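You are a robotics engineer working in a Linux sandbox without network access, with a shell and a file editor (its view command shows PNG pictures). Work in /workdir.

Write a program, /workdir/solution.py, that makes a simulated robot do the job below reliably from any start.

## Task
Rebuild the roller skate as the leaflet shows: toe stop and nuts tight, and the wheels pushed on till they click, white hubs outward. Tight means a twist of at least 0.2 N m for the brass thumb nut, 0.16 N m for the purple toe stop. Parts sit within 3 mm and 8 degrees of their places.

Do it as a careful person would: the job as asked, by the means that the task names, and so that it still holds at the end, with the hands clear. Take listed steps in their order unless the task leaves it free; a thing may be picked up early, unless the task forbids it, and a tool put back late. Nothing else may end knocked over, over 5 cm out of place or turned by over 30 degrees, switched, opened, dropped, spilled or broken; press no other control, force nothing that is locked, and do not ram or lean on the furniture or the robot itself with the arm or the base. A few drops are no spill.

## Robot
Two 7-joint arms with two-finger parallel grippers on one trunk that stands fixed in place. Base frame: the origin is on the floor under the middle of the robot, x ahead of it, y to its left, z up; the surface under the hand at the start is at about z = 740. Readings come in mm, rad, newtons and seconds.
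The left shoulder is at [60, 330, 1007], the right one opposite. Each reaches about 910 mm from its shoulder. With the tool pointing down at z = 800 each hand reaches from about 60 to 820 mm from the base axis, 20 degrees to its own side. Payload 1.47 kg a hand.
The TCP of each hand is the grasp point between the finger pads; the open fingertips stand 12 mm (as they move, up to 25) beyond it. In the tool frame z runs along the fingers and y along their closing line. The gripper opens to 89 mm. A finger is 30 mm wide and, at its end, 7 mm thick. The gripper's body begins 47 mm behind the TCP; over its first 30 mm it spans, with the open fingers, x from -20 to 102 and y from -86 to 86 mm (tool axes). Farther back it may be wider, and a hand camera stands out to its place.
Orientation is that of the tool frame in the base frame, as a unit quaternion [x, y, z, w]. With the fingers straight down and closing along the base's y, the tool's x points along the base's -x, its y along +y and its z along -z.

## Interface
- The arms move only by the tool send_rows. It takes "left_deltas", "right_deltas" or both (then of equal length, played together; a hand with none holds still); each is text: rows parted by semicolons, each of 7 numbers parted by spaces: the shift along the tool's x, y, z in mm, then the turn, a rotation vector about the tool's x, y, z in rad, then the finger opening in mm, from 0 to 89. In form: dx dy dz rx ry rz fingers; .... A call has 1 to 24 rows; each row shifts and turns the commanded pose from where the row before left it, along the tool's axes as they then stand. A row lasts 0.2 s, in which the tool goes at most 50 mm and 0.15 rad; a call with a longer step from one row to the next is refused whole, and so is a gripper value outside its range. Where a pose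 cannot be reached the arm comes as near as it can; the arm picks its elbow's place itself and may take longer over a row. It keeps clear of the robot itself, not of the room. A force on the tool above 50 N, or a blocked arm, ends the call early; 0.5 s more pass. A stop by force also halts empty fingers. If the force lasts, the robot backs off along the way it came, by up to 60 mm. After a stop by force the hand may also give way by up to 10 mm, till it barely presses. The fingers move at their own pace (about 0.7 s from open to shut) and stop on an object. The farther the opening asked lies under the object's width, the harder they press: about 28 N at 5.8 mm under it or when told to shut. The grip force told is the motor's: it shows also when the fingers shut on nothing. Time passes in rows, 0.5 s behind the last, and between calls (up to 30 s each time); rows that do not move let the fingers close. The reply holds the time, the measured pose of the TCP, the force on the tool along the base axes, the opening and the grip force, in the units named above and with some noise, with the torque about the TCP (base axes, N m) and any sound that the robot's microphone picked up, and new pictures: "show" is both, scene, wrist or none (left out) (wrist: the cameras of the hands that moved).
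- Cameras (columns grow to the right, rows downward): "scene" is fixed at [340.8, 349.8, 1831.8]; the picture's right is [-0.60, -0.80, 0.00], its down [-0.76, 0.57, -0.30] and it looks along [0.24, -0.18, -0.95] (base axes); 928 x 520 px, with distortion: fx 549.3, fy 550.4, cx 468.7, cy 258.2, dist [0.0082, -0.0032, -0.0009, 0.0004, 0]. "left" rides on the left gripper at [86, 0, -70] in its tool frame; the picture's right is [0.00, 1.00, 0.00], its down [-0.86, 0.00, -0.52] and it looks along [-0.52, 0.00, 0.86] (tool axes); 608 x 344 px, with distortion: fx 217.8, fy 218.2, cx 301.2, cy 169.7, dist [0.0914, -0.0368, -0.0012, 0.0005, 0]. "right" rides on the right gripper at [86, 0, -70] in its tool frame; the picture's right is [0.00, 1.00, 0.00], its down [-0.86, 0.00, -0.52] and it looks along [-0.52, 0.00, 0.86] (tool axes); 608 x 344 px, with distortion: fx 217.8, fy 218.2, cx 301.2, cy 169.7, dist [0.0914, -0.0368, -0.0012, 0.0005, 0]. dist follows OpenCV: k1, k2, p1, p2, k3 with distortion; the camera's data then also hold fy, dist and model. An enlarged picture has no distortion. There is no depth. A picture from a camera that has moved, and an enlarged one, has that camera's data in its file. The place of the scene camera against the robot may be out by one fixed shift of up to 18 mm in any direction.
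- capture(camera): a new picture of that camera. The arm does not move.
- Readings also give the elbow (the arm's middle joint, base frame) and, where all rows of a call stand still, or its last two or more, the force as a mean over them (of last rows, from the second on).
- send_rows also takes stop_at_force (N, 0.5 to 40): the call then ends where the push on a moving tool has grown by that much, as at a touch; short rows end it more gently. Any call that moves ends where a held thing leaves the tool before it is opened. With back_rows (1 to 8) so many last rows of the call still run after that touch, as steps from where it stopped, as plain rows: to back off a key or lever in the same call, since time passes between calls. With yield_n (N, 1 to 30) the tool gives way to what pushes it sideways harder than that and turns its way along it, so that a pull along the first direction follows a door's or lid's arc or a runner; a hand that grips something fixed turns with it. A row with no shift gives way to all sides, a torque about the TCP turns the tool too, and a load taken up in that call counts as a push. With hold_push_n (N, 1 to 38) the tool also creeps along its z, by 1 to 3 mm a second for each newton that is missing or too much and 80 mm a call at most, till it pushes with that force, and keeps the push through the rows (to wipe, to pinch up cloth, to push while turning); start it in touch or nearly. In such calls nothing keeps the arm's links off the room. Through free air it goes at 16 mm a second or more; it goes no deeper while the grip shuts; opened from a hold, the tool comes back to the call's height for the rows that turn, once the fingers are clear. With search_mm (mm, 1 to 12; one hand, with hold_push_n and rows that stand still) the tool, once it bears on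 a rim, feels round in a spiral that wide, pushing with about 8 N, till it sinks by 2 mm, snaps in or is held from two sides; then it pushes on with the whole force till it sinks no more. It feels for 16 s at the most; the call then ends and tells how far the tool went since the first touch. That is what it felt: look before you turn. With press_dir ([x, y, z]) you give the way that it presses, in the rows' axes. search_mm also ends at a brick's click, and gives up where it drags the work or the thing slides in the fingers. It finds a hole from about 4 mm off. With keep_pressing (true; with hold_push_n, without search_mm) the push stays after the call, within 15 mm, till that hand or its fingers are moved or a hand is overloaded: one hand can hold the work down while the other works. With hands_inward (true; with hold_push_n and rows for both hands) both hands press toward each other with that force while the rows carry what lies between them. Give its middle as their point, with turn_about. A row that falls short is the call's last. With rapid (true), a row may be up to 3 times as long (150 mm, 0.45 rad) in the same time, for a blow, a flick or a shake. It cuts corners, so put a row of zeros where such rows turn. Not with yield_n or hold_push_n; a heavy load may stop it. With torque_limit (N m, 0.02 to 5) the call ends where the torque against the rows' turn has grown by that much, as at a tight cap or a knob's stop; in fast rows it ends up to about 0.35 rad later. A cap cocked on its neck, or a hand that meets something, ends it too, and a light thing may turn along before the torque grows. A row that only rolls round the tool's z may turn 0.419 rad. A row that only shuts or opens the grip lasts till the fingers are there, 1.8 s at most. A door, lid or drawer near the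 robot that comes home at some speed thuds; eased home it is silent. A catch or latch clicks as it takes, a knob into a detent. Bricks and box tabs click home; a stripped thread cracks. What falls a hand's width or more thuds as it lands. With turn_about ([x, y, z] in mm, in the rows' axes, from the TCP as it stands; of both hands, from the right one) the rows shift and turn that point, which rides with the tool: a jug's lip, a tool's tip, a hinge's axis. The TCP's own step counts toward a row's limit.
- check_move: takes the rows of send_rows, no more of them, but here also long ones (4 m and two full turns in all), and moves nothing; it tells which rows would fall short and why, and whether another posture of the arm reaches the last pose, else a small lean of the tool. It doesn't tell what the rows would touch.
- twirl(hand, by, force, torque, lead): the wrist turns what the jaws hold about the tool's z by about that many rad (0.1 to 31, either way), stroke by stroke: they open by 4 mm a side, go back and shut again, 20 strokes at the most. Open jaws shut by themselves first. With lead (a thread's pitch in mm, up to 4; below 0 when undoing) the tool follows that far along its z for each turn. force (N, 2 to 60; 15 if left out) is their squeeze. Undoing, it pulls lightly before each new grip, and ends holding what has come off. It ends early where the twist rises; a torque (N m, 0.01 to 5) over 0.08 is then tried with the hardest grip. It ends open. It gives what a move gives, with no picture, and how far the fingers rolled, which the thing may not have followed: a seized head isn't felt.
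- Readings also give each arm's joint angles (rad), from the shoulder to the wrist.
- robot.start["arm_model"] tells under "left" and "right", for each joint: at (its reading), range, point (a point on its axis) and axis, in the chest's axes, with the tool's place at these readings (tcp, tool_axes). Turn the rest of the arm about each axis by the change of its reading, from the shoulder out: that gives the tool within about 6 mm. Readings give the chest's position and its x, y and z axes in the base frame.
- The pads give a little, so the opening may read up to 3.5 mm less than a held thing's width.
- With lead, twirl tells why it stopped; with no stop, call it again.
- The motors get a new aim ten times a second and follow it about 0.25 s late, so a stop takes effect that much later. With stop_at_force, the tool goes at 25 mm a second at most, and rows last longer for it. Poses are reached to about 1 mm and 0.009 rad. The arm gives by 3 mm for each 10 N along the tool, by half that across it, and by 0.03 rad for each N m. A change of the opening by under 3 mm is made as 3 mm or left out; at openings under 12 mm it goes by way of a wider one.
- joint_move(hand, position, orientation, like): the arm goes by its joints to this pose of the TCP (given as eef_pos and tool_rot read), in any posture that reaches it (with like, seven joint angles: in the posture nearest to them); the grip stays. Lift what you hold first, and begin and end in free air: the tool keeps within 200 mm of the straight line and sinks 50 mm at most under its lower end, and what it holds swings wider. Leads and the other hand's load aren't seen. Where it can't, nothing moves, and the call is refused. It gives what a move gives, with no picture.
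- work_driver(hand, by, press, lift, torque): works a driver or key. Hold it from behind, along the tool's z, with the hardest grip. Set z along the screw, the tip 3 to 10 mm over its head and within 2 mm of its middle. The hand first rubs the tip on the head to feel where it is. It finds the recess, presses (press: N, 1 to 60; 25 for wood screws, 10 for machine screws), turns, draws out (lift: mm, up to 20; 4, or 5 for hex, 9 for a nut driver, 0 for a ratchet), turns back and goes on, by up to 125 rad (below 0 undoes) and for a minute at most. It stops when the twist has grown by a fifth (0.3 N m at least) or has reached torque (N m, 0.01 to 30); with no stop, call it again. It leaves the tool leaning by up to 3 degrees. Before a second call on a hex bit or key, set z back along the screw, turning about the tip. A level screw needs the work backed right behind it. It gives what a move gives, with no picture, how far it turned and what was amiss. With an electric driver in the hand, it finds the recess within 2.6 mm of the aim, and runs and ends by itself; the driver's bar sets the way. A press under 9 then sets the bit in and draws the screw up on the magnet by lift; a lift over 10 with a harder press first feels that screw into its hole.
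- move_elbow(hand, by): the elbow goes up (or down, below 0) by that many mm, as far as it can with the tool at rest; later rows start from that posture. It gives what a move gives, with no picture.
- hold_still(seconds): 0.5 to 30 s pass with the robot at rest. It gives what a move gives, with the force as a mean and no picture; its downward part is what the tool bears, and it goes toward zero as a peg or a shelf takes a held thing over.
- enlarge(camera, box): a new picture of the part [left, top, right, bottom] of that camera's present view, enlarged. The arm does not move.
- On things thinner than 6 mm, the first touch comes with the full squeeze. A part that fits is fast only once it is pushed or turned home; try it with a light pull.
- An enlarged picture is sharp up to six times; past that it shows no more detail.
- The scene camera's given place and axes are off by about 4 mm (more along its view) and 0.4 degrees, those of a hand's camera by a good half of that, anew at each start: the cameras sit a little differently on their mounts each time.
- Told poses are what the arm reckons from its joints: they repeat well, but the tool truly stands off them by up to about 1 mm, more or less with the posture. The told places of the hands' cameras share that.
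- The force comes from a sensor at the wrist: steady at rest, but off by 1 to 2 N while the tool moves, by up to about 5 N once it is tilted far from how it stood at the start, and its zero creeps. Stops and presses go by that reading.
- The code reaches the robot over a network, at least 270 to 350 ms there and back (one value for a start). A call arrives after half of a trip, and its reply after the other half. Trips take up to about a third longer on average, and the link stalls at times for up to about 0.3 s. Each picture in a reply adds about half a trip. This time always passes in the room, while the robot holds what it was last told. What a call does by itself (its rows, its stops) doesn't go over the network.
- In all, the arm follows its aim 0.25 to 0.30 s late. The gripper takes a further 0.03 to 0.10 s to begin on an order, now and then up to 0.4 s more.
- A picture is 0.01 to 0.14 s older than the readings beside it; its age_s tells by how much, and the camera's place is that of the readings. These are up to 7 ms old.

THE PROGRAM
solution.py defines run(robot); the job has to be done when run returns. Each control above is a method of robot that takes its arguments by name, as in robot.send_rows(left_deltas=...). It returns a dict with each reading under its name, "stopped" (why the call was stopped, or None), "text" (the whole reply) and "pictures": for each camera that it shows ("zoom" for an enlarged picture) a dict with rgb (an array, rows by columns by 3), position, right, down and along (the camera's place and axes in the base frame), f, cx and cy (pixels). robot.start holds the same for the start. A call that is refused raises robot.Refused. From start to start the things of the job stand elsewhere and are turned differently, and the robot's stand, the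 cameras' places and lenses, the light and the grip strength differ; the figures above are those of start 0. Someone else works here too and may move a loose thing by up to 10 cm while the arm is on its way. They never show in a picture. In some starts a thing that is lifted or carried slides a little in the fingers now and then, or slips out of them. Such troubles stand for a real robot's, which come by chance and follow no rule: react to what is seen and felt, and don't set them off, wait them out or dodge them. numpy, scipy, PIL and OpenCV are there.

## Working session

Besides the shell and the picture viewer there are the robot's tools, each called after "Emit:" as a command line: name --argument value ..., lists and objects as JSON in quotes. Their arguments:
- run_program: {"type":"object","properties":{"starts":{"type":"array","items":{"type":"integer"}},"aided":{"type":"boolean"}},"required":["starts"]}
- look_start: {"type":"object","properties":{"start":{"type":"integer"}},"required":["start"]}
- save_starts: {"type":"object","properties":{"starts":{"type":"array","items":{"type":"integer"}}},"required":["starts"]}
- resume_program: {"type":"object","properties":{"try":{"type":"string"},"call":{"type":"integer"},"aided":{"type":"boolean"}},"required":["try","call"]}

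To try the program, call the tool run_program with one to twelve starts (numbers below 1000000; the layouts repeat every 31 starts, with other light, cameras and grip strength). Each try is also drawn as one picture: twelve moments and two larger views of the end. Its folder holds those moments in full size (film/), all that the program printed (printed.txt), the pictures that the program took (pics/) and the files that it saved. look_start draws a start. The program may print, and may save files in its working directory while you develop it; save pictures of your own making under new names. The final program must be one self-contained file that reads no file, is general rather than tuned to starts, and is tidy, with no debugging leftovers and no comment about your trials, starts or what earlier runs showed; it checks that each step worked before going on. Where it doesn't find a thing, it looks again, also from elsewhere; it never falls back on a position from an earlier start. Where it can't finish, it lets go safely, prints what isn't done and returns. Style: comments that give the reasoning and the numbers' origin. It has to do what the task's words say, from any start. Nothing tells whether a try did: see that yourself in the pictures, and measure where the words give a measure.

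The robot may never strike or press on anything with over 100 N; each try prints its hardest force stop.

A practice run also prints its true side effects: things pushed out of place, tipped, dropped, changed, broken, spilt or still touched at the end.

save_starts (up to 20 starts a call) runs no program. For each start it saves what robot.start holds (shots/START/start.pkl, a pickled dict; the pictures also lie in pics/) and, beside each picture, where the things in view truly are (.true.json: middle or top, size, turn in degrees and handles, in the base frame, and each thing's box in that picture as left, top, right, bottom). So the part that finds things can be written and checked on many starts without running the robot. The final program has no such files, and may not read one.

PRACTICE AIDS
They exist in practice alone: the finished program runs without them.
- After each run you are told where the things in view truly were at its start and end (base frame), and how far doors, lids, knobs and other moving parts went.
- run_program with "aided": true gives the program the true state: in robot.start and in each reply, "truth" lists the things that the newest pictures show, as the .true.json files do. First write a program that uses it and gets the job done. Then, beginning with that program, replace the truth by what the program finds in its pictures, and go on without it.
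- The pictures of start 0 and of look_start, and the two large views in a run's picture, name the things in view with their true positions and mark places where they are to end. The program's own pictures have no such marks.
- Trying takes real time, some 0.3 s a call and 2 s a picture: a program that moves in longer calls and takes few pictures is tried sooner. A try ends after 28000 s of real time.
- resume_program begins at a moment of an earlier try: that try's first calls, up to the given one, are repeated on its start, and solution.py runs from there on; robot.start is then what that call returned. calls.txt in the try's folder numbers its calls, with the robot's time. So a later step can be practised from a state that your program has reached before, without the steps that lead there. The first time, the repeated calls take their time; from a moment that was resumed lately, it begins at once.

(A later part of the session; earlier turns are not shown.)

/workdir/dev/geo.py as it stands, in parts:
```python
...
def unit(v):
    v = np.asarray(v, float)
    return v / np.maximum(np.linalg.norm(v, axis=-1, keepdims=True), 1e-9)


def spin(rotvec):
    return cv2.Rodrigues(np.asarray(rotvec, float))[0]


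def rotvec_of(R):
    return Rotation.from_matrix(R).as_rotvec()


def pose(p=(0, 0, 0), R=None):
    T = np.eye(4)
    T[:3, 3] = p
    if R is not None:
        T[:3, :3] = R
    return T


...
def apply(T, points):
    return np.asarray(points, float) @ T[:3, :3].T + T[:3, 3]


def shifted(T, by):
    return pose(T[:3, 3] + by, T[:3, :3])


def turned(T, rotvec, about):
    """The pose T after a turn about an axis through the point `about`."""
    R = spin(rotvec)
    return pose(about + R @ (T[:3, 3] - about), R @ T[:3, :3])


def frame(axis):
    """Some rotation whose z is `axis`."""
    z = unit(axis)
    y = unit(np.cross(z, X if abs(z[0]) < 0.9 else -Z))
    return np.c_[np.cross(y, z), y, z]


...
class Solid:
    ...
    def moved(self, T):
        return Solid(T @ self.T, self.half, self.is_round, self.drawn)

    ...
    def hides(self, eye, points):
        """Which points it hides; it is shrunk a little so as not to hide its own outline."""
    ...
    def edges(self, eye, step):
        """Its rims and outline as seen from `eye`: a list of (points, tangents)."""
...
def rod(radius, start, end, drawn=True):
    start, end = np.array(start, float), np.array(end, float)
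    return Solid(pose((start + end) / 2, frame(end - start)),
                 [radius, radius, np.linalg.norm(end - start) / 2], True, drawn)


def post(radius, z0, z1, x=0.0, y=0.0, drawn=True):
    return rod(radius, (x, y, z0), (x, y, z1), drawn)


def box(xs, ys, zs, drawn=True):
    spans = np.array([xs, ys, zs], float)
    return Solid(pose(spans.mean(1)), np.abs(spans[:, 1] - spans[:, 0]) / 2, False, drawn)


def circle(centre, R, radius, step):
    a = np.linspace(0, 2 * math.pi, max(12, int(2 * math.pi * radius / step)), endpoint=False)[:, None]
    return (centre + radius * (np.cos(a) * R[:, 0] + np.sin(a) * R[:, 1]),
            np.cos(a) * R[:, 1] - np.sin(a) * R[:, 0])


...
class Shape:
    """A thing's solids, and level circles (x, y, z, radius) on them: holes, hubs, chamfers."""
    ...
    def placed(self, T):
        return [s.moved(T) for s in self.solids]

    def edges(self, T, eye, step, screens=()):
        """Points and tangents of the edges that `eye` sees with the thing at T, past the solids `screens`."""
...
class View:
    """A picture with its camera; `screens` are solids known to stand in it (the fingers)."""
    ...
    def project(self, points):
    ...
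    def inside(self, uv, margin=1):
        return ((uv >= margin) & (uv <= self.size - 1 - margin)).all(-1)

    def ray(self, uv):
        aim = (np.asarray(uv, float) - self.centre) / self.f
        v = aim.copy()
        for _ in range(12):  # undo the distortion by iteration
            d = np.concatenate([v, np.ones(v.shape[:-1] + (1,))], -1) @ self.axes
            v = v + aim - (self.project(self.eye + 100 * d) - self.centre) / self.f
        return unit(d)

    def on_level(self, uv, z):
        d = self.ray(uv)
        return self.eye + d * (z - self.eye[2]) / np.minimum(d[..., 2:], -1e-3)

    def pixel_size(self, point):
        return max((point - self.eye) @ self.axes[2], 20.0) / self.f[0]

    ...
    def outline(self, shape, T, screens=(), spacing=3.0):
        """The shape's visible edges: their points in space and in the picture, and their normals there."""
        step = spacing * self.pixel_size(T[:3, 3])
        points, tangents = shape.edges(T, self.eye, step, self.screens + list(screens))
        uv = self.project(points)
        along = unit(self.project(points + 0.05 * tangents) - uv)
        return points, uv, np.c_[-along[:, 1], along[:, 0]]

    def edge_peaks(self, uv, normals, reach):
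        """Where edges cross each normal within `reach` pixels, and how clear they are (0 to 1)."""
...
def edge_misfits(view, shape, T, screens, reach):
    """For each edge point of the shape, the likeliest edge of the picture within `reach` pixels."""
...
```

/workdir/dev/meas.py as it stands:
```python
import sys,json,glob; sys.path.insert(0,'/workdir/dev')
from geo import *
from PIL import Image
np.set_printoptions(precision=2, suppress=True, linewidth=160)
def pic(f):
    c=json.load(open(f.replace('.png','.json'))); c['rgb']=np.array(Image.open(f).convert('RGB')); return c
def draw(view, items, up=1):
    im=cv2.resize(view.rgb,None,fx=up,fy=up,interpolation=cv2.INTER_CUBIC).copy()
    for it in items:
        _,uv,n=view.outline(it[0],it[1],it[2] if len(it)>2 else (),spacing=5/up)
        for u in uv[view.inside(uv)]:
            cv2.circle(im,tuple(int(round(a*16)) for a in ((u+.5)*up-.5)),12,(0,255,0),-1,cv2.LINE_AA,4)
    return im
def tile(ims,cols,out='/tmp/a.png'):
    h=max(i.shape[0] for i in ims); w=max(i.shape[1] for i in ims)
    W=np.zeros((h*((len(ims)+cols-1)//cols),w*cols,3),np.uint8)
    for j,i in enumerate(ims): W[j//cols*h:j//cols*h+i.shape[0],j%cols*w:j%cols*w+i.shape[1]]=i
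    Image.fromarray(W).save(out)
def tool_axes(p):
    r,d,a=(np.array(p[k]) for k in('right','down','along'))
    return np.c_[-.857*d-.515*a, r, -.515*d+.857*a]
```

```bash
cd /workdir/dev; cat >> meas.py <<'EOF'

def ext(gap): return 55*math.sqrt(1-(0.645-(89-gap)/110)**2)-42.04
def fing(T,gap):
    g=gap/2; e=ext(gap); out=[]
    for s in (-1,1):
        out+= [box((-17,17),(s*(g-1),s*(g+9)),(-30+e,14+e)).moved(T), box((-17,17),(s*g,s*(g+16)),(-50+e,2+e)).moved(T), box((-17,17),(s*g,s*(g+42)),(-80,-28+e)).moved(T)]
    return out
def mkview(f,he=(-1.78,.64,-1.,-1.73,-2.86,-4.44),gap=89):
    p=pic(f); A=tool_axes(p); T=pose(np.array(p['position'])-A@[86,0,-70],A)
    v=View(p,A@np.array(he[:3]),fing(T,gap)); v.axes=v.axes@spin(A@np.array(he[3:])/1000).T; v.T=T
    return v
def pfit(build, par, free, views, reaches=(8,6,4,3,2,2,2), vs=0.5, sig=2.0):
    """build(par)->(shape,T). free params fitted together with a shift of each view."""
    par=dict(par); par0=dict(par); sh=np.zeros((len(views),3)); eye0=[v.eye.copy() for v in views]
    for reach in reaches:
        rows=[];rhs=[];W=[]
        shape,T=build(par)
        for j,v in enumerate(views):
            step=3*v.pixel_size(T[:3,3])
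            def alle(shape,T,cnt=None):
                return [e for s in shape.placed(T) if s.drawn for e in s.edges(v.eye,step)]+[circle(apply(T,c[:3]),T[:3,:3],c[3],step) for c in shape.circles]
            E=alle(shape,T); pts=np.concatenate([e[0] for e in E]); tan=np.concatenate([e[1] for e in E]); eid=np.concatenate([[i]*len(e[0]) for i,e in enumerate(E)])
            seen=np.ones(len(pts),bool)
            for s in shape.placed(T)+v.screens: seen&=~s.hides(v.eye,pts)
            uv=v.project(pts); seen&=v.inside(uv,4)
            pts,tan,uv,eid=pts[seen],tan[seen],uv[seen],eid[seen]
            al=unit(v.project(pts+.05*tan)-uv); n=np.c_[-al[:,1],al[:,0]]
            off,cl=v.edge_peaks(uv,n,reach); w=cl*np.exp(-2*(off/reach)**2); b=np.arange(len(uv)),w.argmax(1); off,w=off[b],w[b]
            J=np.zeros((len(pts),len(free)+3*len(views)))
            for i,k in enumerate(free):
                p2=dict(par); h=.02; p2[k]+=h; E2=alle(*build(p2))
                for e in np.unique(eid):
                    m=eid==e
                    if len(E2)!=len(E): continue
                    q,t=E2[e]; 
                    if len(q)==len(E[e][0]): d=((pts[m][:,None]-E[e][0][None])**2).sum(2).argmin(1); J[m,i]=((v.project(q[d])-uv[m])*n[m]).sum(1)/h
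            for a in range(3): J[:,len(free)+3*j+a]=((v.project(pts-.01*np.eye(3)[a])-uv)*n).sum(1)/.01
            rows.append(J);rhs.append(off);W.append(w/8)
        J=np.concatenate(rows);r=np.concatenate(rhs);w=np.concatenate(W)
        pr=np.r_[[1/sig**2]*len(free),[1/vs**2]*sh.size]; cur=np.r_[[par[k]-par0[k] for k in free],sh.ravel()]
        H=J.T@(J*w[:,None])+np.diag(pr)
        d=np.linalg.solve(H,J.T@(w*r)-pr*cur)
        for i,k in enumerate(free): par[k]+=d[i]
        sh+=d[len(free):].reshape(-1,3)
        for v,e,s in zip(views,eye0,sh): v.eye=e+s
    sd=np.sqrt(np.diag(np.linalg.inv(H)))
    print(' '.join(f'{k}={par[k]:.2f}(±{sd[i]:.2f})' for i,k in enumerate(free))); print('view shifts',sh.round(2).tolist(),'support',w.mean()*8)
    return par
EOF
python3 - <<'EOF'
import sys; sys.path.insert(0,'/workdir/dev')
from meas import *
V=[mkview(f'/workdir/runs/{k[0]}_start0/pics/{k[1]}_zoom.png') for k in [('006','005'),('006','007'),('006','010'),('006','012'),('006','016'),('006','018'),('006','023'),('006','024'),('006','025'),('004','006'),('004','008'),('004','013'),('004','016')]]
par=dict(x=717.6,y=109.3,z=900,yaw=0,kp=42,cup=78,st=-111,p0=-121.5,p1=95,pw=19.3,seat=8,rs=13,top=58,rk=4.4,rt=4.8,rtop=3.9,ch=1.2,cuph=14,rc=8,rci=5.8,rch=4.6,boss=14,rb=12,sth=26,rst=4,rst2=3,th=45)
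def build(p):
    S=[box((p['p0'],p['p1']),(-p['pw'],p['pw']),(-3,0)),post(p['rb'],0,p['boss'],p['st']),post(p['rst'],p['boss'],p['sth']-p['ch'],p['st']),post(p['rst2'],p['sth']-p['ch'],p['sth'],p['st'],drawn=False)]
    C=[(p['st'],0,p['sth'],p['rst2'])]
    for s in (-1,1):
        S+=[post(p['rs'],0,p['seat'],s*p['kp']),post(p['rk'],p['seat'],p['th'],s*p['kp']),post(p['rt'],p['th'],p['top']-p['ch'],s*p['kp']),post(p['rtop'],p['top']-p['ch'],p['top'],s*p['kp'],drawn=False),post(p['rc'],0,p['cuph'],s*p['cup'])]
        C+=[(s*p['kp'],0,p['top'],p['rtop']),(s*p['cup'],0,p['cuph'],p['rci'])]
    return Shape(S,C),pose((p['x'],p['y'],p['z']),spin([0,0,p['yaw']/100]))
par=pfit(build,par,[k for k in par if k not in('rch',)],V,reaches=(8,8,6,6,4,4,3,3,2,2,2))
tile([draw(v,[build(par)]) for v in V[1:10]],3)
EOF
```

```text
x=717.58(±0.16) y=109.42(±0.16) z=901.02(±0.25) yaw=-0.03(±0.04) kp=41.86(±0.07) cup=77.82(±0.11) st=-110.77(±0.14) p0=-120.71(±0.16) p1=95.42(±1.51) pw=19.51(±0.03) seat=7.41(±0.07) rs=12.18(±0.03) top=57.89(±0.13) rk=4.55(±0.03) rt=4.86(±0.02) rtop=4.03(±0.05) ch=1.33(±0.13) cuph=13.73(±0.05) rc=7.99(±0.03) rci=5.66(±0.05) boss=13.51(±0.07) rb=10.67(±0.03) sth=25.79(±0.11) rst=3.95(±0.04) rst2=2.95(±0.07) th=45.72(±0.12)
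view shifts [[0.09, -0.14, -0.21], [-0.3, 0.04, 0.37], [-0.17, -0.19, -1.01], [0.03, -0.01, -0.6], [-0.0, -0.49, -0.1], [0.0, -0.08, -0.35], [-0.28, -0.16, 0.44], [-0.04, -0.03, 0.47], [0.09, 0.44, 0.69], [0.03, 0.24, 0.22], [0.11, 0.23, 0.26], [0.02, 0.05, -0.01], [0.43, 0.09, -0.24]] support 0.581793613771329
```

View /tmp/a.png

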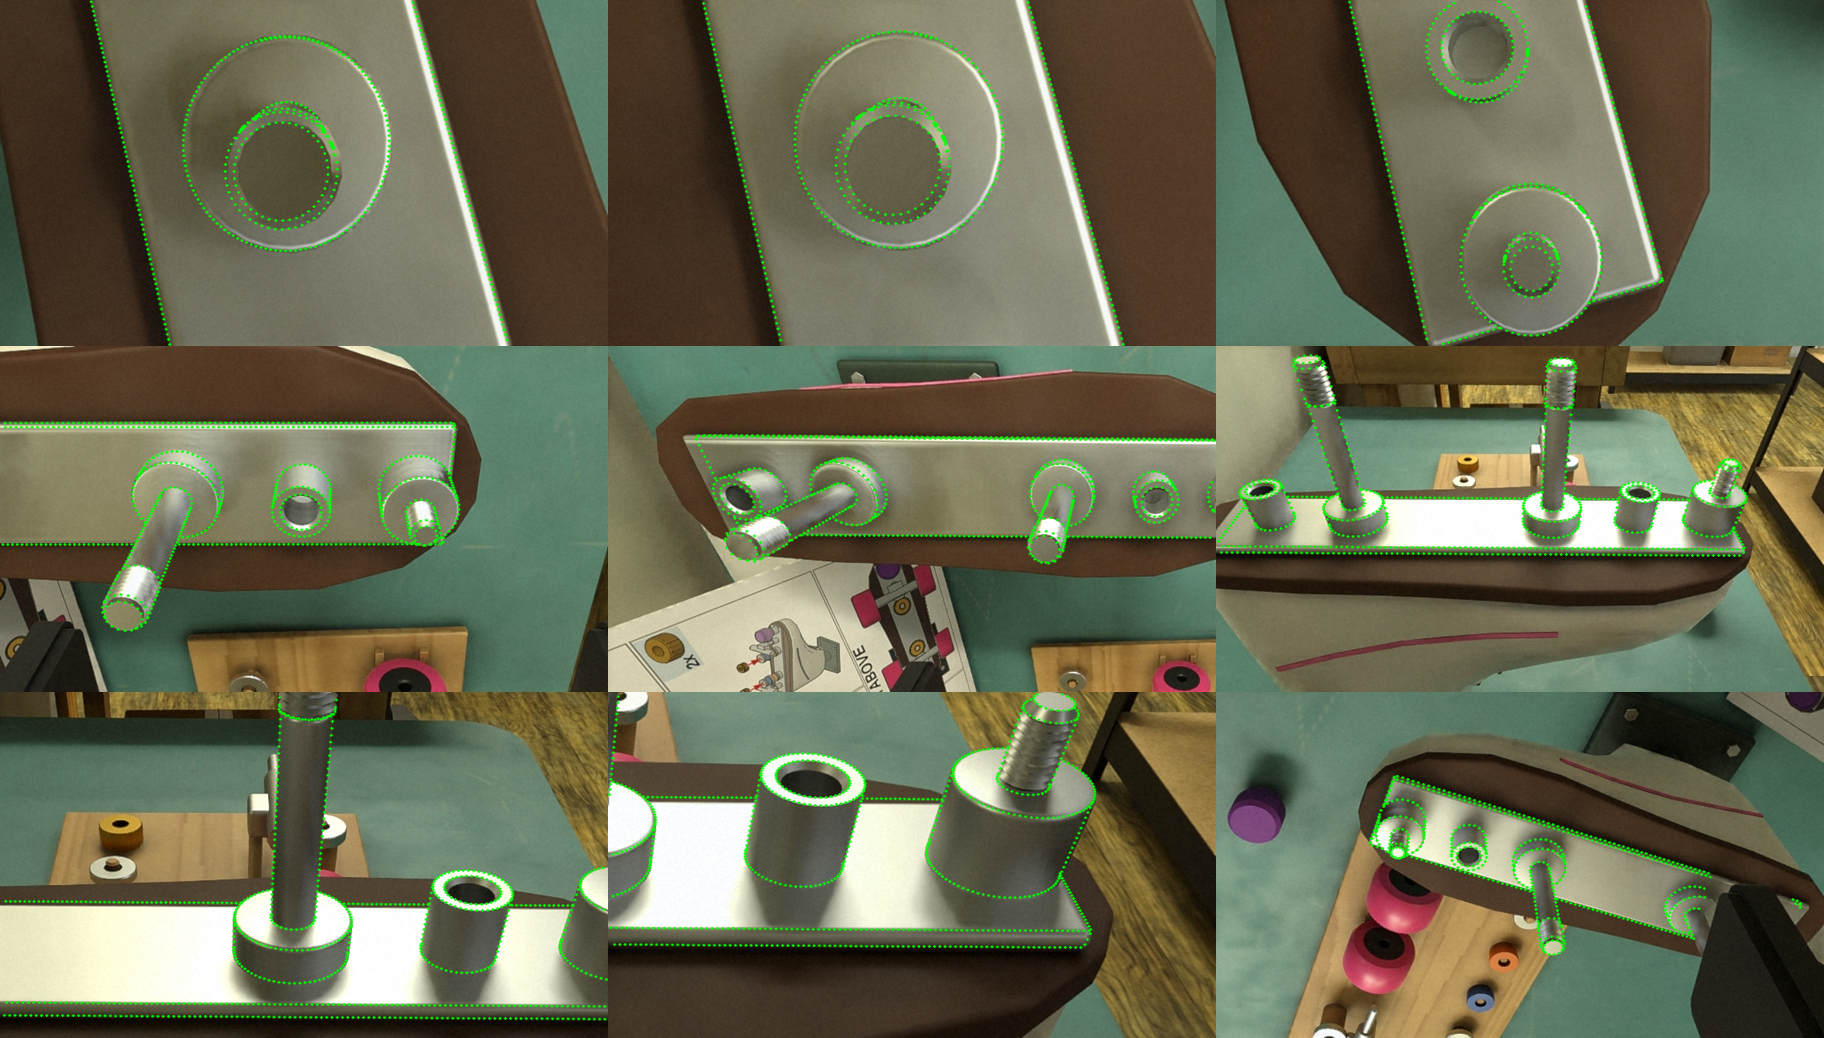

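```bash
cd /workdir/dev; python3 - <<'EOF'
import sys; sys.path.insert(0,'/workdir/dev')
from meas import *
f=lambda r,k:f'/workdir/runs/{r}_start0/pics/{k}_zoom.png'
V=[mkview(f('005',k)) for k in ('052','058','061','063','069')]+[mkview(f('006','038'))]
# first guess by rays
for v,uv in zip(V,[(376*.8,276*.8),(379*.8,(706-432)*.8),((1039-760)*.8,(642-432)*.8),(277*.8,(1055-864)*.8),((1232-760)*.8,(1068-864)*.8),(1456-1216,1205-1038)]):
    print([v.on_level(uv,z)[:2] for z in (778,781,784)])
par=dict(x=566,y=514.3,z=781,yaw=2*1.745,rr=14,rh=5.2,th=6,tx=22.5,tz=9.5,rt=6.5,tl=34,ra=4,al=60,b1=42,bw=11,bz1=8,bz0=-6,px=36,rp=3.8,pz=-31,nw=8,nz=1)
def build(p):
    S=[post(p['rr'],-p['th'],0),rod(p['rt'],(p['tx'],-p['tl'],p['tz']),(p['tx'],p['tl'],p['tz'])),rod(p['ra'],(p['tx'],-p['al'],p['tz']),(p['tx'],p['al'],p['tz'])),
       box((22,p['b1']),(-p['bw'],p['bw']),(p['bz0'],p['bz1']),drawn=False),post(p['rp'],p['pz'],p['bz0'],p['px'],drawn=False)]
    return Shape(S,[(0,0,0,p['rh'])]),pose((p['x'],p['y'],p['z']),spin([0,0,p['yaw']/100]))
par=pfit(build,par,['x','y','z','yaw','tx','tz','al'],V,reaches=(25,20,16,12,8,8,6,6),sig=4,vs=.3)
par=pfit(build,par,['x','y','z','yaw','rr','rh','th','tx','tz','rt','tl','ra','al'],V,reaches=(8,8,6,6,4,4,3,3,2,2,2))
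def b2(p):
    s,T=build(p)
    for q in s.solids: q.drawn=True
    return s,T
tile([draw(v,[b2(par)]) for v in V],3)
EOF
```

```text
[array([566.08, 513.48]), array([566.32, 513.51]), array([566.55, 513.54])]
[array([565.7 , 513.23]), array([567.47, 513.22]), array([569.24, 513.21])]
[array([566.5 , 513.27]), array([566.83, 514.42]), array([567.16, 515.58])]
[array([566.66, 513.43]), array([566.98, 513.65]), array([567.3 , 513.88])]
[array([565.89, 514.91]), array([566.21, 512.8 ]), array([566.52, 510.7 ])]
[array([567.43, 515.28]), array([565.87, 512.97]), array([564.32, 510.67])]
x=566.92(±0.13) y=512.93(±0.13) z=783.62(±0.17) yaw=3.79(±0.06) tx=22.99(±0.03) tz=8.76(±0.10) al=62.13(±0.16)
view shifts [[-0.01, -0.74, -0.79], [-1.57, -0.38, 0.03], [-0.02, -1.64, 0.71], [-0.23, -0.39, -0.06], [0.16, 1.74, -0.4], [1.66, 1.43, 0.5]] support 0.6957655903825932
x=566.69(±0.21) y=512.94(±0.22) z=782.90(±0.41) yaw=3.78(±0.07) rr=14.20(±0.04) rh=5.35(±0.04) th=6.28(±0.17) tx=23.26(±0.07) tz=8.76(±0.12) rt=6.63(±0.03) tl=34.88(±0.11) ra=3.77(±0.04) al=62.16(±0.22)
view shifts [[-0.08, -0.19, -0.12], [0.22, -0.12, -0.02], [-0.15, 0.53, 0.52], [-0.08, 0.12, 0.86], [-0.05, -0.4, -0.24], [0.15, 0.06, -0.96]] support 0.5579522716039195
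```

View /tmp/a.png

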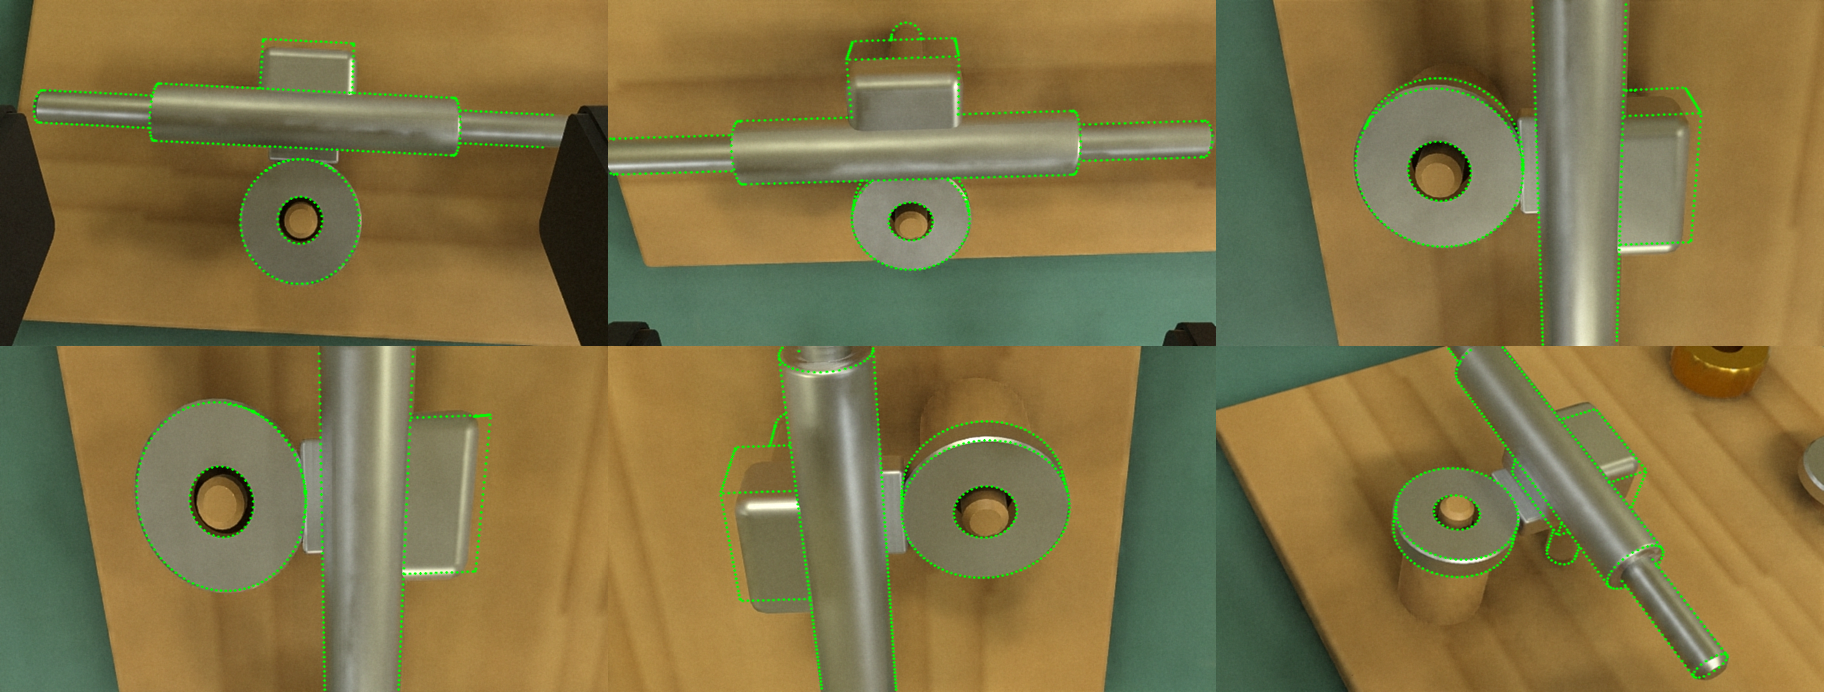

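```bash
cd /workdir/dev; python3 - <<'EOF'
import sys; sys.path.insert(0,'/workdir/dev')
from meas import *
from scipy.optimize import least_squares
f=lambda r,k:f'/workdir/runs/{r}_start0/pics/{k}_zoom.png'
gaps=[88.8,60,40,26,12]
V=[mkview(f('005',k)) for k in ('028','030','033','035','038')]
ims=[]
for v,g in zip(V,gaps):
    v.screens=[]
    e=ext(g); S=[]
    for s in (-1,1):
        S+=[box((-15,15),(s*g/2,s*(g/2+7)),(-25+e,12+e))]
    v.rgb=np.clip((v.rgb/255.)**.6*255,0,255).astype(np.uint8)
    ims.append(draw(v,[(Shape(S),v.T)],1.4))
tile(ims[:4],2)
EOF
```

```text
(no output)
```

View /tmp/a.png

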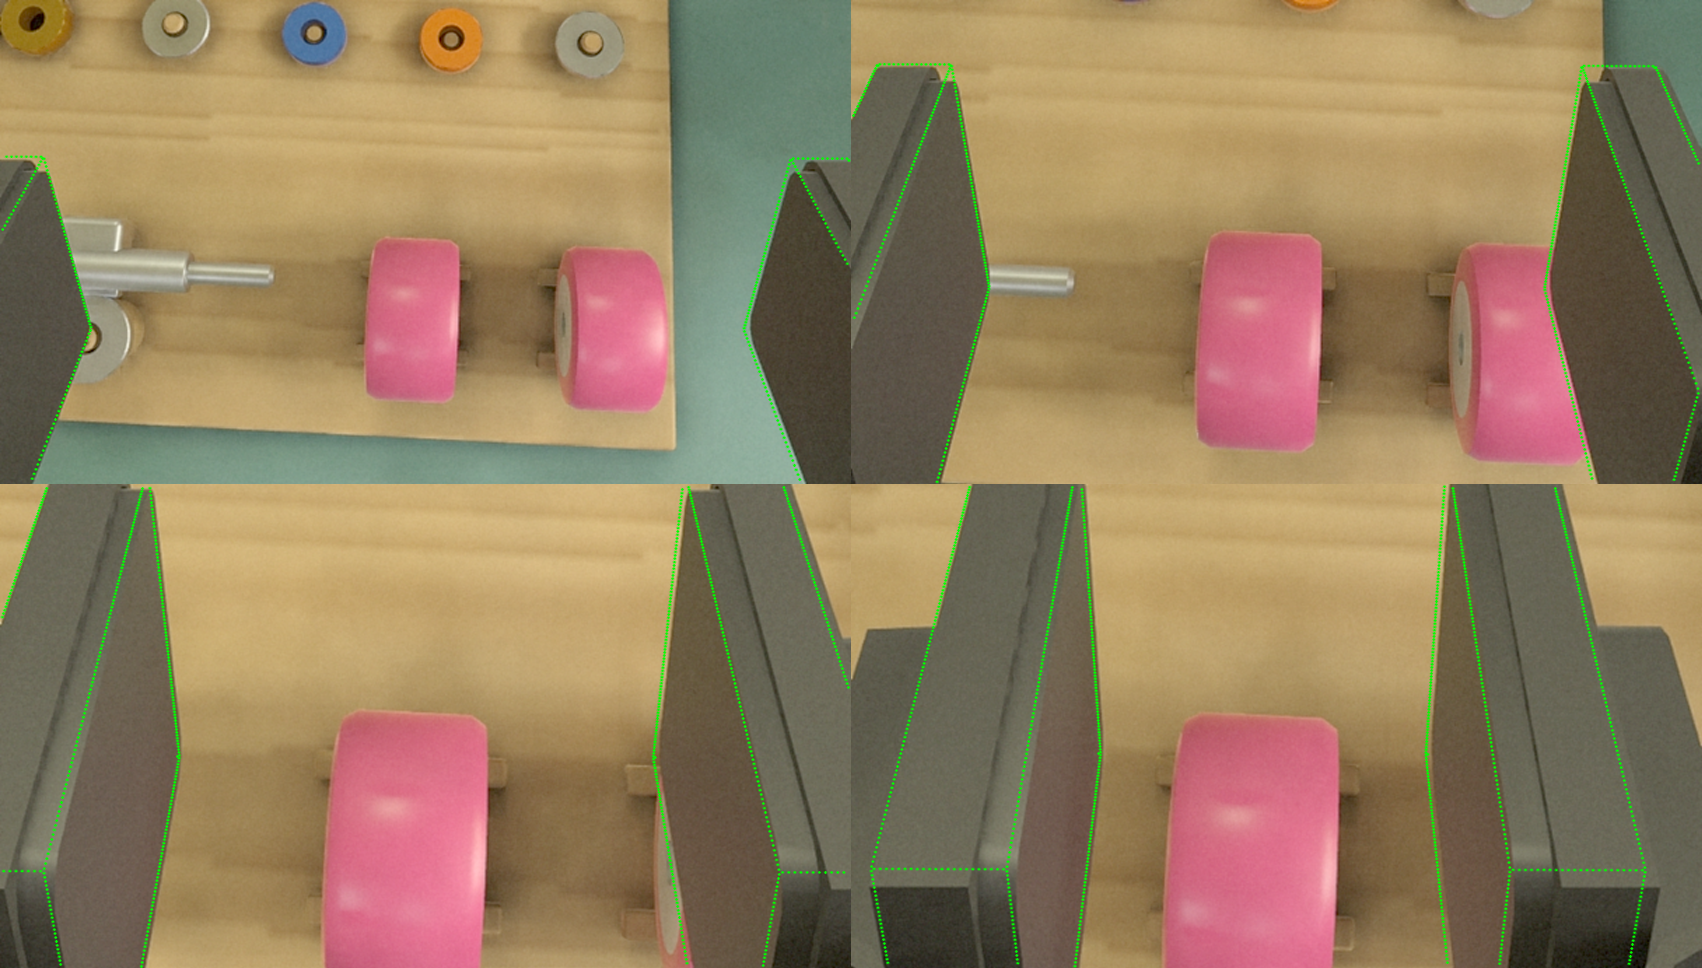

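```bash
cd /workdir/dev; cat >> geo.py <<'EOF'


def support(shape, T, views, screens=()):
    """How well the pictures bear out the shape at T: 0 for no edge in place, near 1 for all of them."""
    weights = np.concatenate([edge_misfits(v, shape, T, screens, 2.5)[3] for v in views])
    return float(weights.sum() / max(len(weights), 40))


def fit(shape, guess, views, leeway, screens=(), reach=8.0, axes=None):
    """Pulls the shape's edges onto those of the pictures and returns its pose.

    leeway: how far the guess may be off, as three shifts and three turns along `axes` (else the base's).
    """
    basis = np.kron(np.eye(2), np.eye(3) if axes is None else axes)
    stiffness = basis @ np.diag(1 / np.square(leeway)) @ basis.T
    T = guess
    for reach in np.r_[np.geomspace(reach, 2.5, 6), 2.5, 2.5]:
        lhs = stiffness.copy()
        rhs = -stiffness @ np.r_[T[:3, 3] - guess[:3, 3], rotvec_of(T[:3, :3] @ guess[:3, :3].T)]
        for view in views:
            points, normals, offsets, weights = edge_misfits(view, shape, T, screens, reach)
            uv = view.project(points)
            push = np.stack([((view.project(points + 0.01 * a) - uv) * normals).sum(1) / 0.01 for a in (X, Y, Z)], 1)
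            J = np.c_[push, np.cross(points - T[:3, 3], push)]
            weights = weights / 8  # neighbouring points share their errors
            lhs += J.T @ (J * weights[:, None])
            rhs += J.T @ (weights * offsets)
        step = np.linalg.solve(lhs, rhs)
        T = shifted(turned(T, step[3:], T[:3, 3]), step[:3])
    return T


def search(shape, guess, view, reach, screens=(), across=Z, count=1):
    """Slides the shape's outline over the picture, up to `reach` mm; returns the best (score, pose) pairs.

    The poses are shifted in the plane whose normal is `across`. Edges score by their direction alone,
    so that clutter averages out and faint steel edges count like strong ones.
    """
    _, uv, normals = view.outline(shape, guess, screens, 2.0)
    if len(uv) < 12:
        return []
    span = int(min(reach / view.pixel_size(guess[:3, 3]), 400)) + 1
    low = np.floor(uv.min(0)).astype(int)
    size = np.ceil(uv.max(0)).astype(int) - low + 1
    if size.max() > 1500:
        return []
    template = np.zeros((size[1], size[0], 2), np.float32)
    cells = np.rint(uv - low).astype(int)
    np.add.at(template, (cells[:, 1], cells[:, 0]),
              np.c_[normals[:, 0] ** 2 - normals[:, 1] ** 2, 2 * normals[:, 0] * normals[:, 1]] / len(uv))
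    gx, gy = view.slopes
    xx, yy, xy = (gx * gx).sum(2), (gy * gy).sum(2), (gx * gy).sum(2)
    field = cv2.GaussianBlur(np.dstack([xx - yy, 2 * xy]) / (xx + yy + 4)[..., None], (0, 0), 1.2)
    move = np.float32([[1, 0, span - low[0]], [0, 1, span - low[1]]])
    scores = cv2.matchTemplate(cv2.warpAffine(field, move, tuple(int(n) for n in size + 2 * span)),
                               template, cv2.TM_CCORR)
    found, middle = [], view.project(guess[:3, 3])
    for _ in range(count):
        _, score, _, at = cv2.minMaxLoc(scores)
        d = view.ray(middle + at - span)
        found.append((score, pose(view.eye + d * ((guess[:3, 3] - view.eye) @ across) / (d @ across), guess[:3, :3])))
        cv2.circle(scores, at, max(3, int(3 / view.pixel_size(guess[:3, 3]))), -1.0, -1)
    return found
EOF
python3 - <<'EOF'
import sys; sys.path.insert(0,'/workdir/dev')
from meas import *
f=lambda r,k:f'/workdir/runs/{r}_start0/pics/{k}_zoom.png'
# fingers
gaps=[88.8,60,40,26,12]
V=[mkview(f('005',k)) for k in ('028','030','033','035','038')]
for v,g in zip(V[1:4],gaps[1:4]):
    v.screens=[]
    def build(p):
        e=ext(g); S=[]
        for s in (-1,1):
            S+=[box((-p['w'],p['w']),(s*(g/2+p['g']),s*(g/2+2)),(-60,p['t']+e)),box((-p['w2'],p['w2']),(s*(g/2+p['g2']),s*(g/2+p['th'])),(-60,p['t2']+e))]
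        return Shape(S),shifted(v.T,v.T[:3,1]*p['y'])
    pfit(build,dict(w=14.6,w2=15.3,g=0.1,g2=2.2,th=7.2,t=11.3,t2=11.8,y=0),['w','w2','g','th','t','t2','y'],[v],vs=.001,sig=.5,reaches=(4,3,3,2,2))
ims=[]
for k,c,R,r,h in (('041',(690,341,763),13,5.2,5),('044',(688,396,762),12,5.2,12),('046',(686,451,761),12,5.2,11),('049',(682,564,761),13,5,11)):
    v=mkview(f('005',k))
    def build(p): return Shape([post(p['R'],-h,0)],[(0,0,0,p['r'])]),pose((p['x'],p['y'],c[2]))
    sh,T=build(dict(R=R,r=r,x=c[0],y=c[1])); sc,T=search(sh,T,v,6)[0]; print(sc,T[:3,3])
    par=pfit(build,dict(R=R,r=r,x=T[0,3],y=T[1,3]),['R','r','x','y'],[v],vs=.001); ims.append(draw(v,[build(par)]))
V=[mkview(f('006',k)) for k in ('030','032')]
print(V[0].on_level((278,1180-1038),762),V[1].on_level((884-608,1118-1038),762),V[0].on_level((278,1180-1038),760),V[1].on_level((884-608,1118-1038),760))
def build(p): return Shape([post(p['R'],0,p['h1']),post(p['r'],0,p['h'],drawn=False)],[(0,0,p['h'],p['r'])]),pose((p['x'],p['y'],740))
par=pfit(build,dict(R=17,r=14.5,h=22,h1=18,x=524,y=-22),['x','y','R','r','h','h1'],V,reaches=(30,20,15,10,8,6,4,3,2,2),vs=.3,sig=4); ims+=[draw(v,[build(par)]) for v in V]
V=[mkview(f('005',k)) for k in ('055','072','033')]; V[2].screens=fing(V[2].T,40)
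def build(p): return Shape([post(p['R'],-p['h1'],p['h1']),post(p['r'],-p['h'],p['h'],drawn=False)],[(0,0,s*p['h'],p[k]) for s in(-1,1) for k in('r','hub')]+[(0,0,-p['h'],p['cs'])]),pose((p['x'],p['y'],p['z']),frame(spin([0,0,p['yaw']/100])@Y))
par=pfit(build,dict(R=27,r=24.5,h=15,h1=12,hub=16.5,cs=5.5,x=583,y=401,z=780,yaw=3.7),['x','y','z','R','r','h','h1','hub','cs'],V,reaches=(15,10,8,6,4,3,2,2),vs=.3); ims+=[draw(v,[build(par)]) for v in V]
tile(ims,3)
EOF
```

```text
w=15.09(±0.07) w2=14.78(±0.08) g=-0.11(±0.03) th=7.63(±0.09) t=11.45(±0.15) t2=11.80(±0.16) y=0.18(±0.02)
view shifts [[-0.0, 0.0, -0.0]] support 0.5518525134798069
w=15.23(±0.05) w2=14.63(±0.06) g=-0.05(±0.02) th=7.59(±0.05) t=11.03(±0.17) t2=11.80(±0.50) y=0.19(±0.01)
view shifts [[0.0, 0.0, -0.0]] support 0.5513523269692482
w=14.90(±0.09) w2=14.42(±0.10) g=0.12(±0.03) th=7.55(±0.04) t=11.49(±0.25) t2=11.80(±0.50) y=0.18(±0.02)
view shifts [[-0.0, 0.0, -0.0]] support 0.3782967105997412
0.696064829826355 [689.57 340.02 763.  ]
R=13.00(±2.00) r=5.20(±2.00) x=689.46(±0.03) y=340.04(±0.04)
view shifts [[0.0, -0.0, 0.0]] support 0.4331623013021005
0.7767788171768188 [687.64 395.44 762.  ]
R=12.03(±0.03) r=5.20(±2.00) x=687.86(±0.04) y=395.39(±0.03)
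view shifts [[-0.0, 0.0, -0.0]] support 0.45864968340572215
0.8916971683502197 [685.58 449.91 761.  ]
R=12.10(±0.04) r=5.20(±2.00) x=685.71(±0.04) y=449.92(±0.03)
view shifts [[-0.0, -0.0, -0.0]] support 0.44146921259060656
0.6872321367263794 [681.17 562.87 761.  ]
R=13.00(±2.00) r=5.00(±2.00) x=680.98(±0.03) y=562.98(±0.04)
view shifts [[0.0, -0.0, 0.0]] support 0.40242333091535
[527.26 -20.58 762.  ] [530.43 -22.99 762.  ] [527.33 -20.58 760.  ] [531.48 -23.66 760.  ]
x=524.67(±0.24) y=-21.52(±0.22) R=16.80(±0.07) r=14.52(±0.12) h=24.63(±0.55) h1=18.67(±0.44)
view shifts [[0.08, 0.14, -0.01], [-0.09, -0.14, 0.0]] support 0.11258405599108201
x=582.58(±0.18) y=401.21(±0.21) z=779.41(±0.49) R=26.73(±0.09) r=25.33(±0.14) h=14.74(±0.07) h1=13.19(±0.10) hub=16.65(±0.20) cs=5.63(±0.14)
view shifts [[0.17, 0.16, 0.07], [0.1, 0.02, 0.04], [-0.26, -0.19, -0.1]] support 0.3671863290970343
```

View /tmp/a.png

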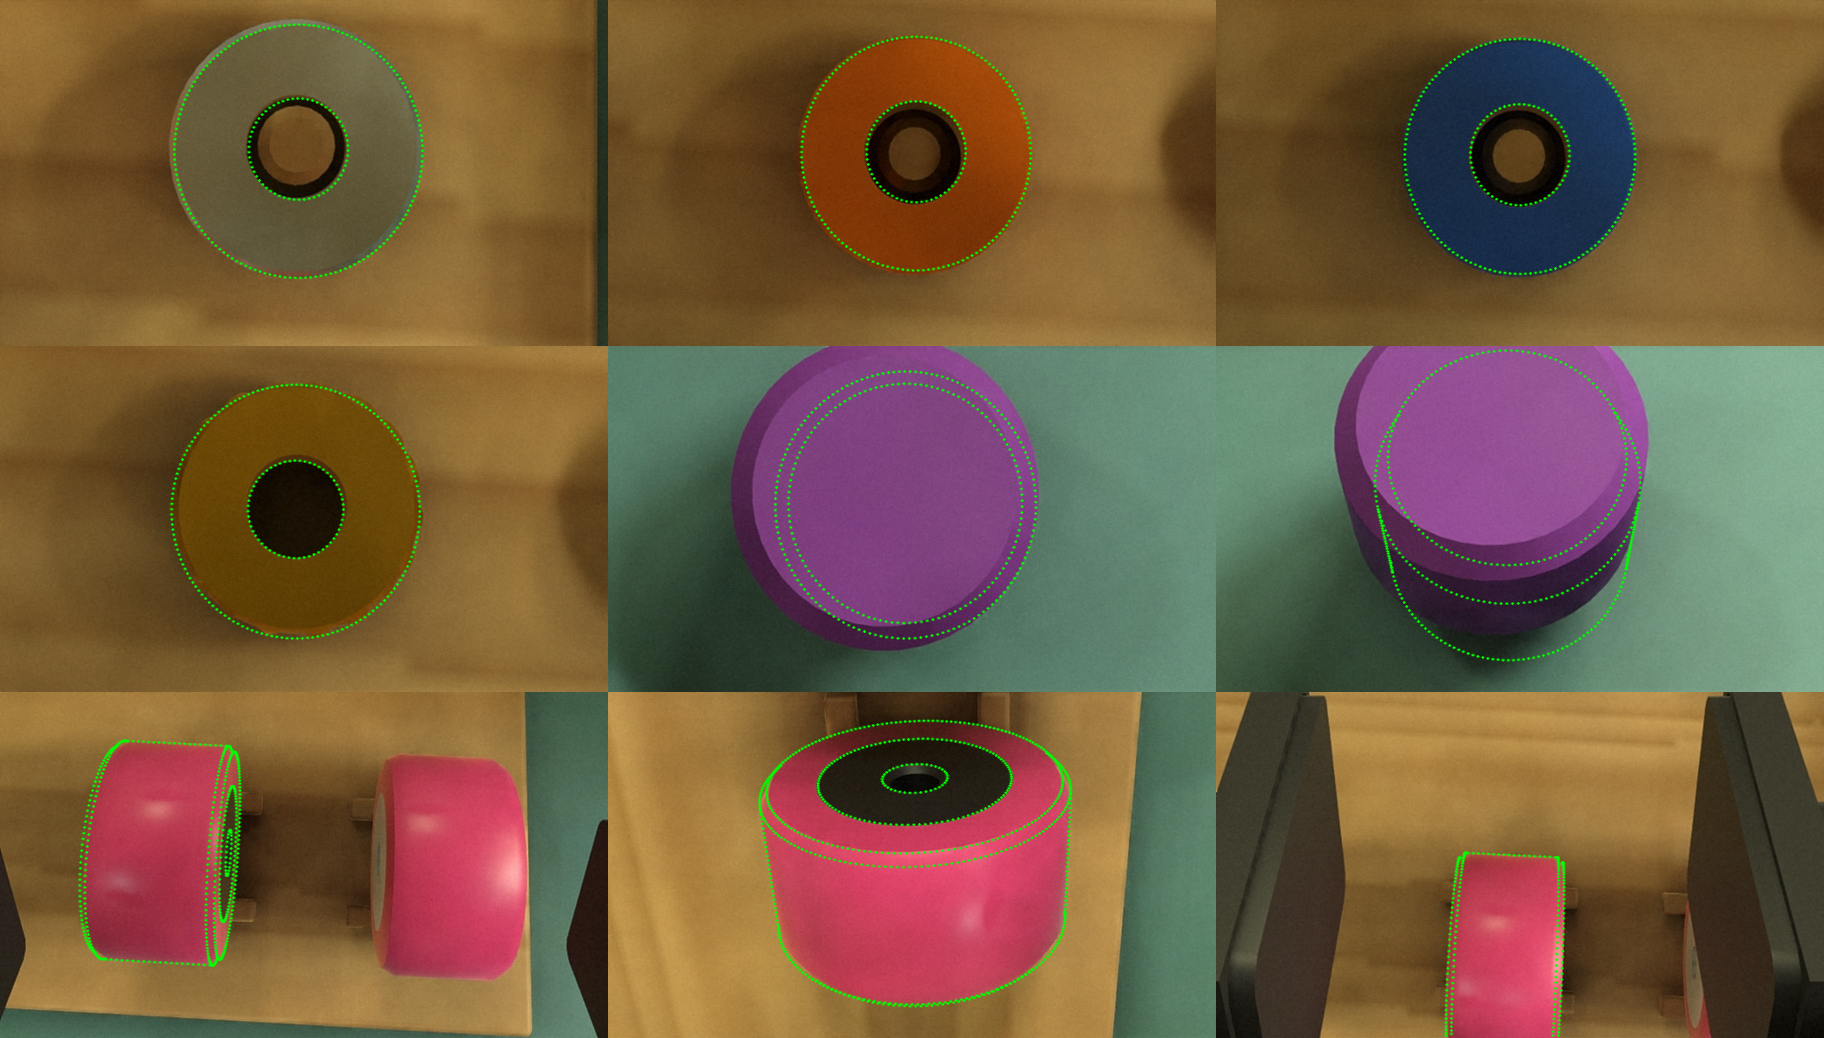

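```bash
cd /workdir/dev; sed -i 's/if len(q)==len(E\[e\]\[0\]): d=/if len(q)!=len(E[e][0]):\n                        p2[k]-=2*h; E3=alle(*build(p2)); p2[k]+=2*h; q=2*E[e][0]-E3[e][0] if len(E3[e][0])==len(E[e][0]) else q\n                    if len(q)==len(E[e][0]): d=/' meas.py; python3 - <<'EOF'
import sys; sys.path.insert(0,'/workdir/dev')
from meas import *
import pickle
f=lambda r,k:f'/workdir/runs/{r}_start0/pics/{k}_zoom.png'
V=[mkview(f('006',k)) for k in ('030','032')]
def build(p): return Shape([post(p['R'],0,p['h1']),post(p['r'],0,p['h'],drawn=False)],[(0,0,p['h'],p['r'])]),pose((p['x'],p['y'],740))
par=pfit(build,dict(R=19,r=16,h=28,h1=23,x=527,y=-20.6),['x','y','R','r','h','h1'],V,reaches=(20,15,10,8,6,4,3,2,2),vs=.3,sig=4); ims=[draw(v,[build(par)]) for v in V]
for k,c,R,r,h in (('041',(689.5,340,763),13.3,5.25,5),('044',(687.8,395.4,762),12,5.2,12),('046',(685.7,450,761),12,5.2,11),('049',(681,563,761),13,5.1,11)):
    v=mkview(f('005',k))
    def build(p): return Shape([post(p['R'],-h,0)],[(0,0,0,p['r'])]),pose((p['x'],p['y'],c[2]))
    par=pfit(build,dict(R=R,r=r,x=c[0],y=c[1]),['R','r','x','y'],[v],vs=.001,reaches=(4,3,2,2))
# leaflet corners from start 0: scene + left view
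v=View(pic('/workdir/runs/003_start0/pics/001_zoom.png'))
print([v.on_level(u,740) for u in ((404,494),(727,261))])
for z in (980,1000,1020): print(z,[v.on_level(u,z) for u in ((182,295),(595,26))])
v2=mkview('/workdir/runs/005_start0/pics/002_left.png'); print([v2.on_level(u,740) for u in ((203,113),(441,122),(187,147),(360,156),(363,276))][:2],[v2.on_level(u,750) for u in ((187,147),(360,156),(363,276))])
# level views of the plate plane for the saved starts
def level(v,c,z,half,res):
    g=np.arange(-half,half,res); P=np.stack(np.broadcast_arrays(c[0]-g[:,None],c[1]-g[None,:],z),-1)
    uv=v.project(P).astype(np.float32); return cv2.remap(v.rgb,uv[...,0],uv[...,1],cv2.INTER_LINEAR)
L=[]
for i in range(20):
    s=pickle.load(open(f'/workdir/shots/{i}/start.pkl','rb')); c=(700,100) if i!=19 else (600,-400)
    im=level(View(s['pictures']['scene']),c,900,250,1.4).copy()
    for k in range(-200,250,100):
        a=int((250-k)/1.4); im[a,::4]=255; im[::4,a]=255
    cv2.putText(im,str(i),(5,20),0,.7,(255,255,0),2); L.append(im)
tile(L,5)
EOF
```

```text
x=527.16(±0.23) y=-20.56(±0.22) R=18.97(±0.05) r=15.98(±0.04) h=29.53(±0.29) h1=26.43(±0.29)
view shifts [[-0.04, -0.14, -0.03], [0.03, 0.14, 0.01]] support 0.7265259748653273
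R=13.31(±0.02) r=5.15(±0.03) x=689.67(±0.02) y=340.31(±0.02)
view shifts [[-0.0, -0.0, -0.0]] support 0.8133471410590916
R=12.21(±0.02) r=5.26(±0.03) x=687.73(±0.03) y=395.47(±0.03)
view shifts [[0.0, -0.0, -0.0]] support 0.649353914786354
R=12.27(±0.02) r=5.24(±0.03) x=685.59(±0.02) y=450.01(±0.02)
view shifts [[0.0, -0.0, -0.0]] support 0.8300732672442453
R=12.98(±0.04) r=4.94(±0.03) x=680.96(±0.03) y=563.01(±0.03)
view shifts [[0.0, -0.0, 0.0]] support 0.43881901443531607
[array([796.51, 598.31, 740.  ]), array([811.27, 177.02, 740.  ])]
980 [array([964.4 , 610.42, 980.  ]), array([979.79, 177.31, 980.  ])]
1000 [array([ 949.75,  604.3 , 1000.  ]), array([ 964.79,  181.36, 1000.  ])]
1020 [array([ 935.11,  598.18, 1020.  ]), array([ 949.78,  185.41, 1020.  ])]
[array([788.18, 596.4 , 740.  ]), array([808.83, 168.68, 740.  ])] [array([718.1 , 605.58, 750.  ]), array([729.95, 310.06, 750.  ]), array([543.5 , 301.64, 750.  ])]
```

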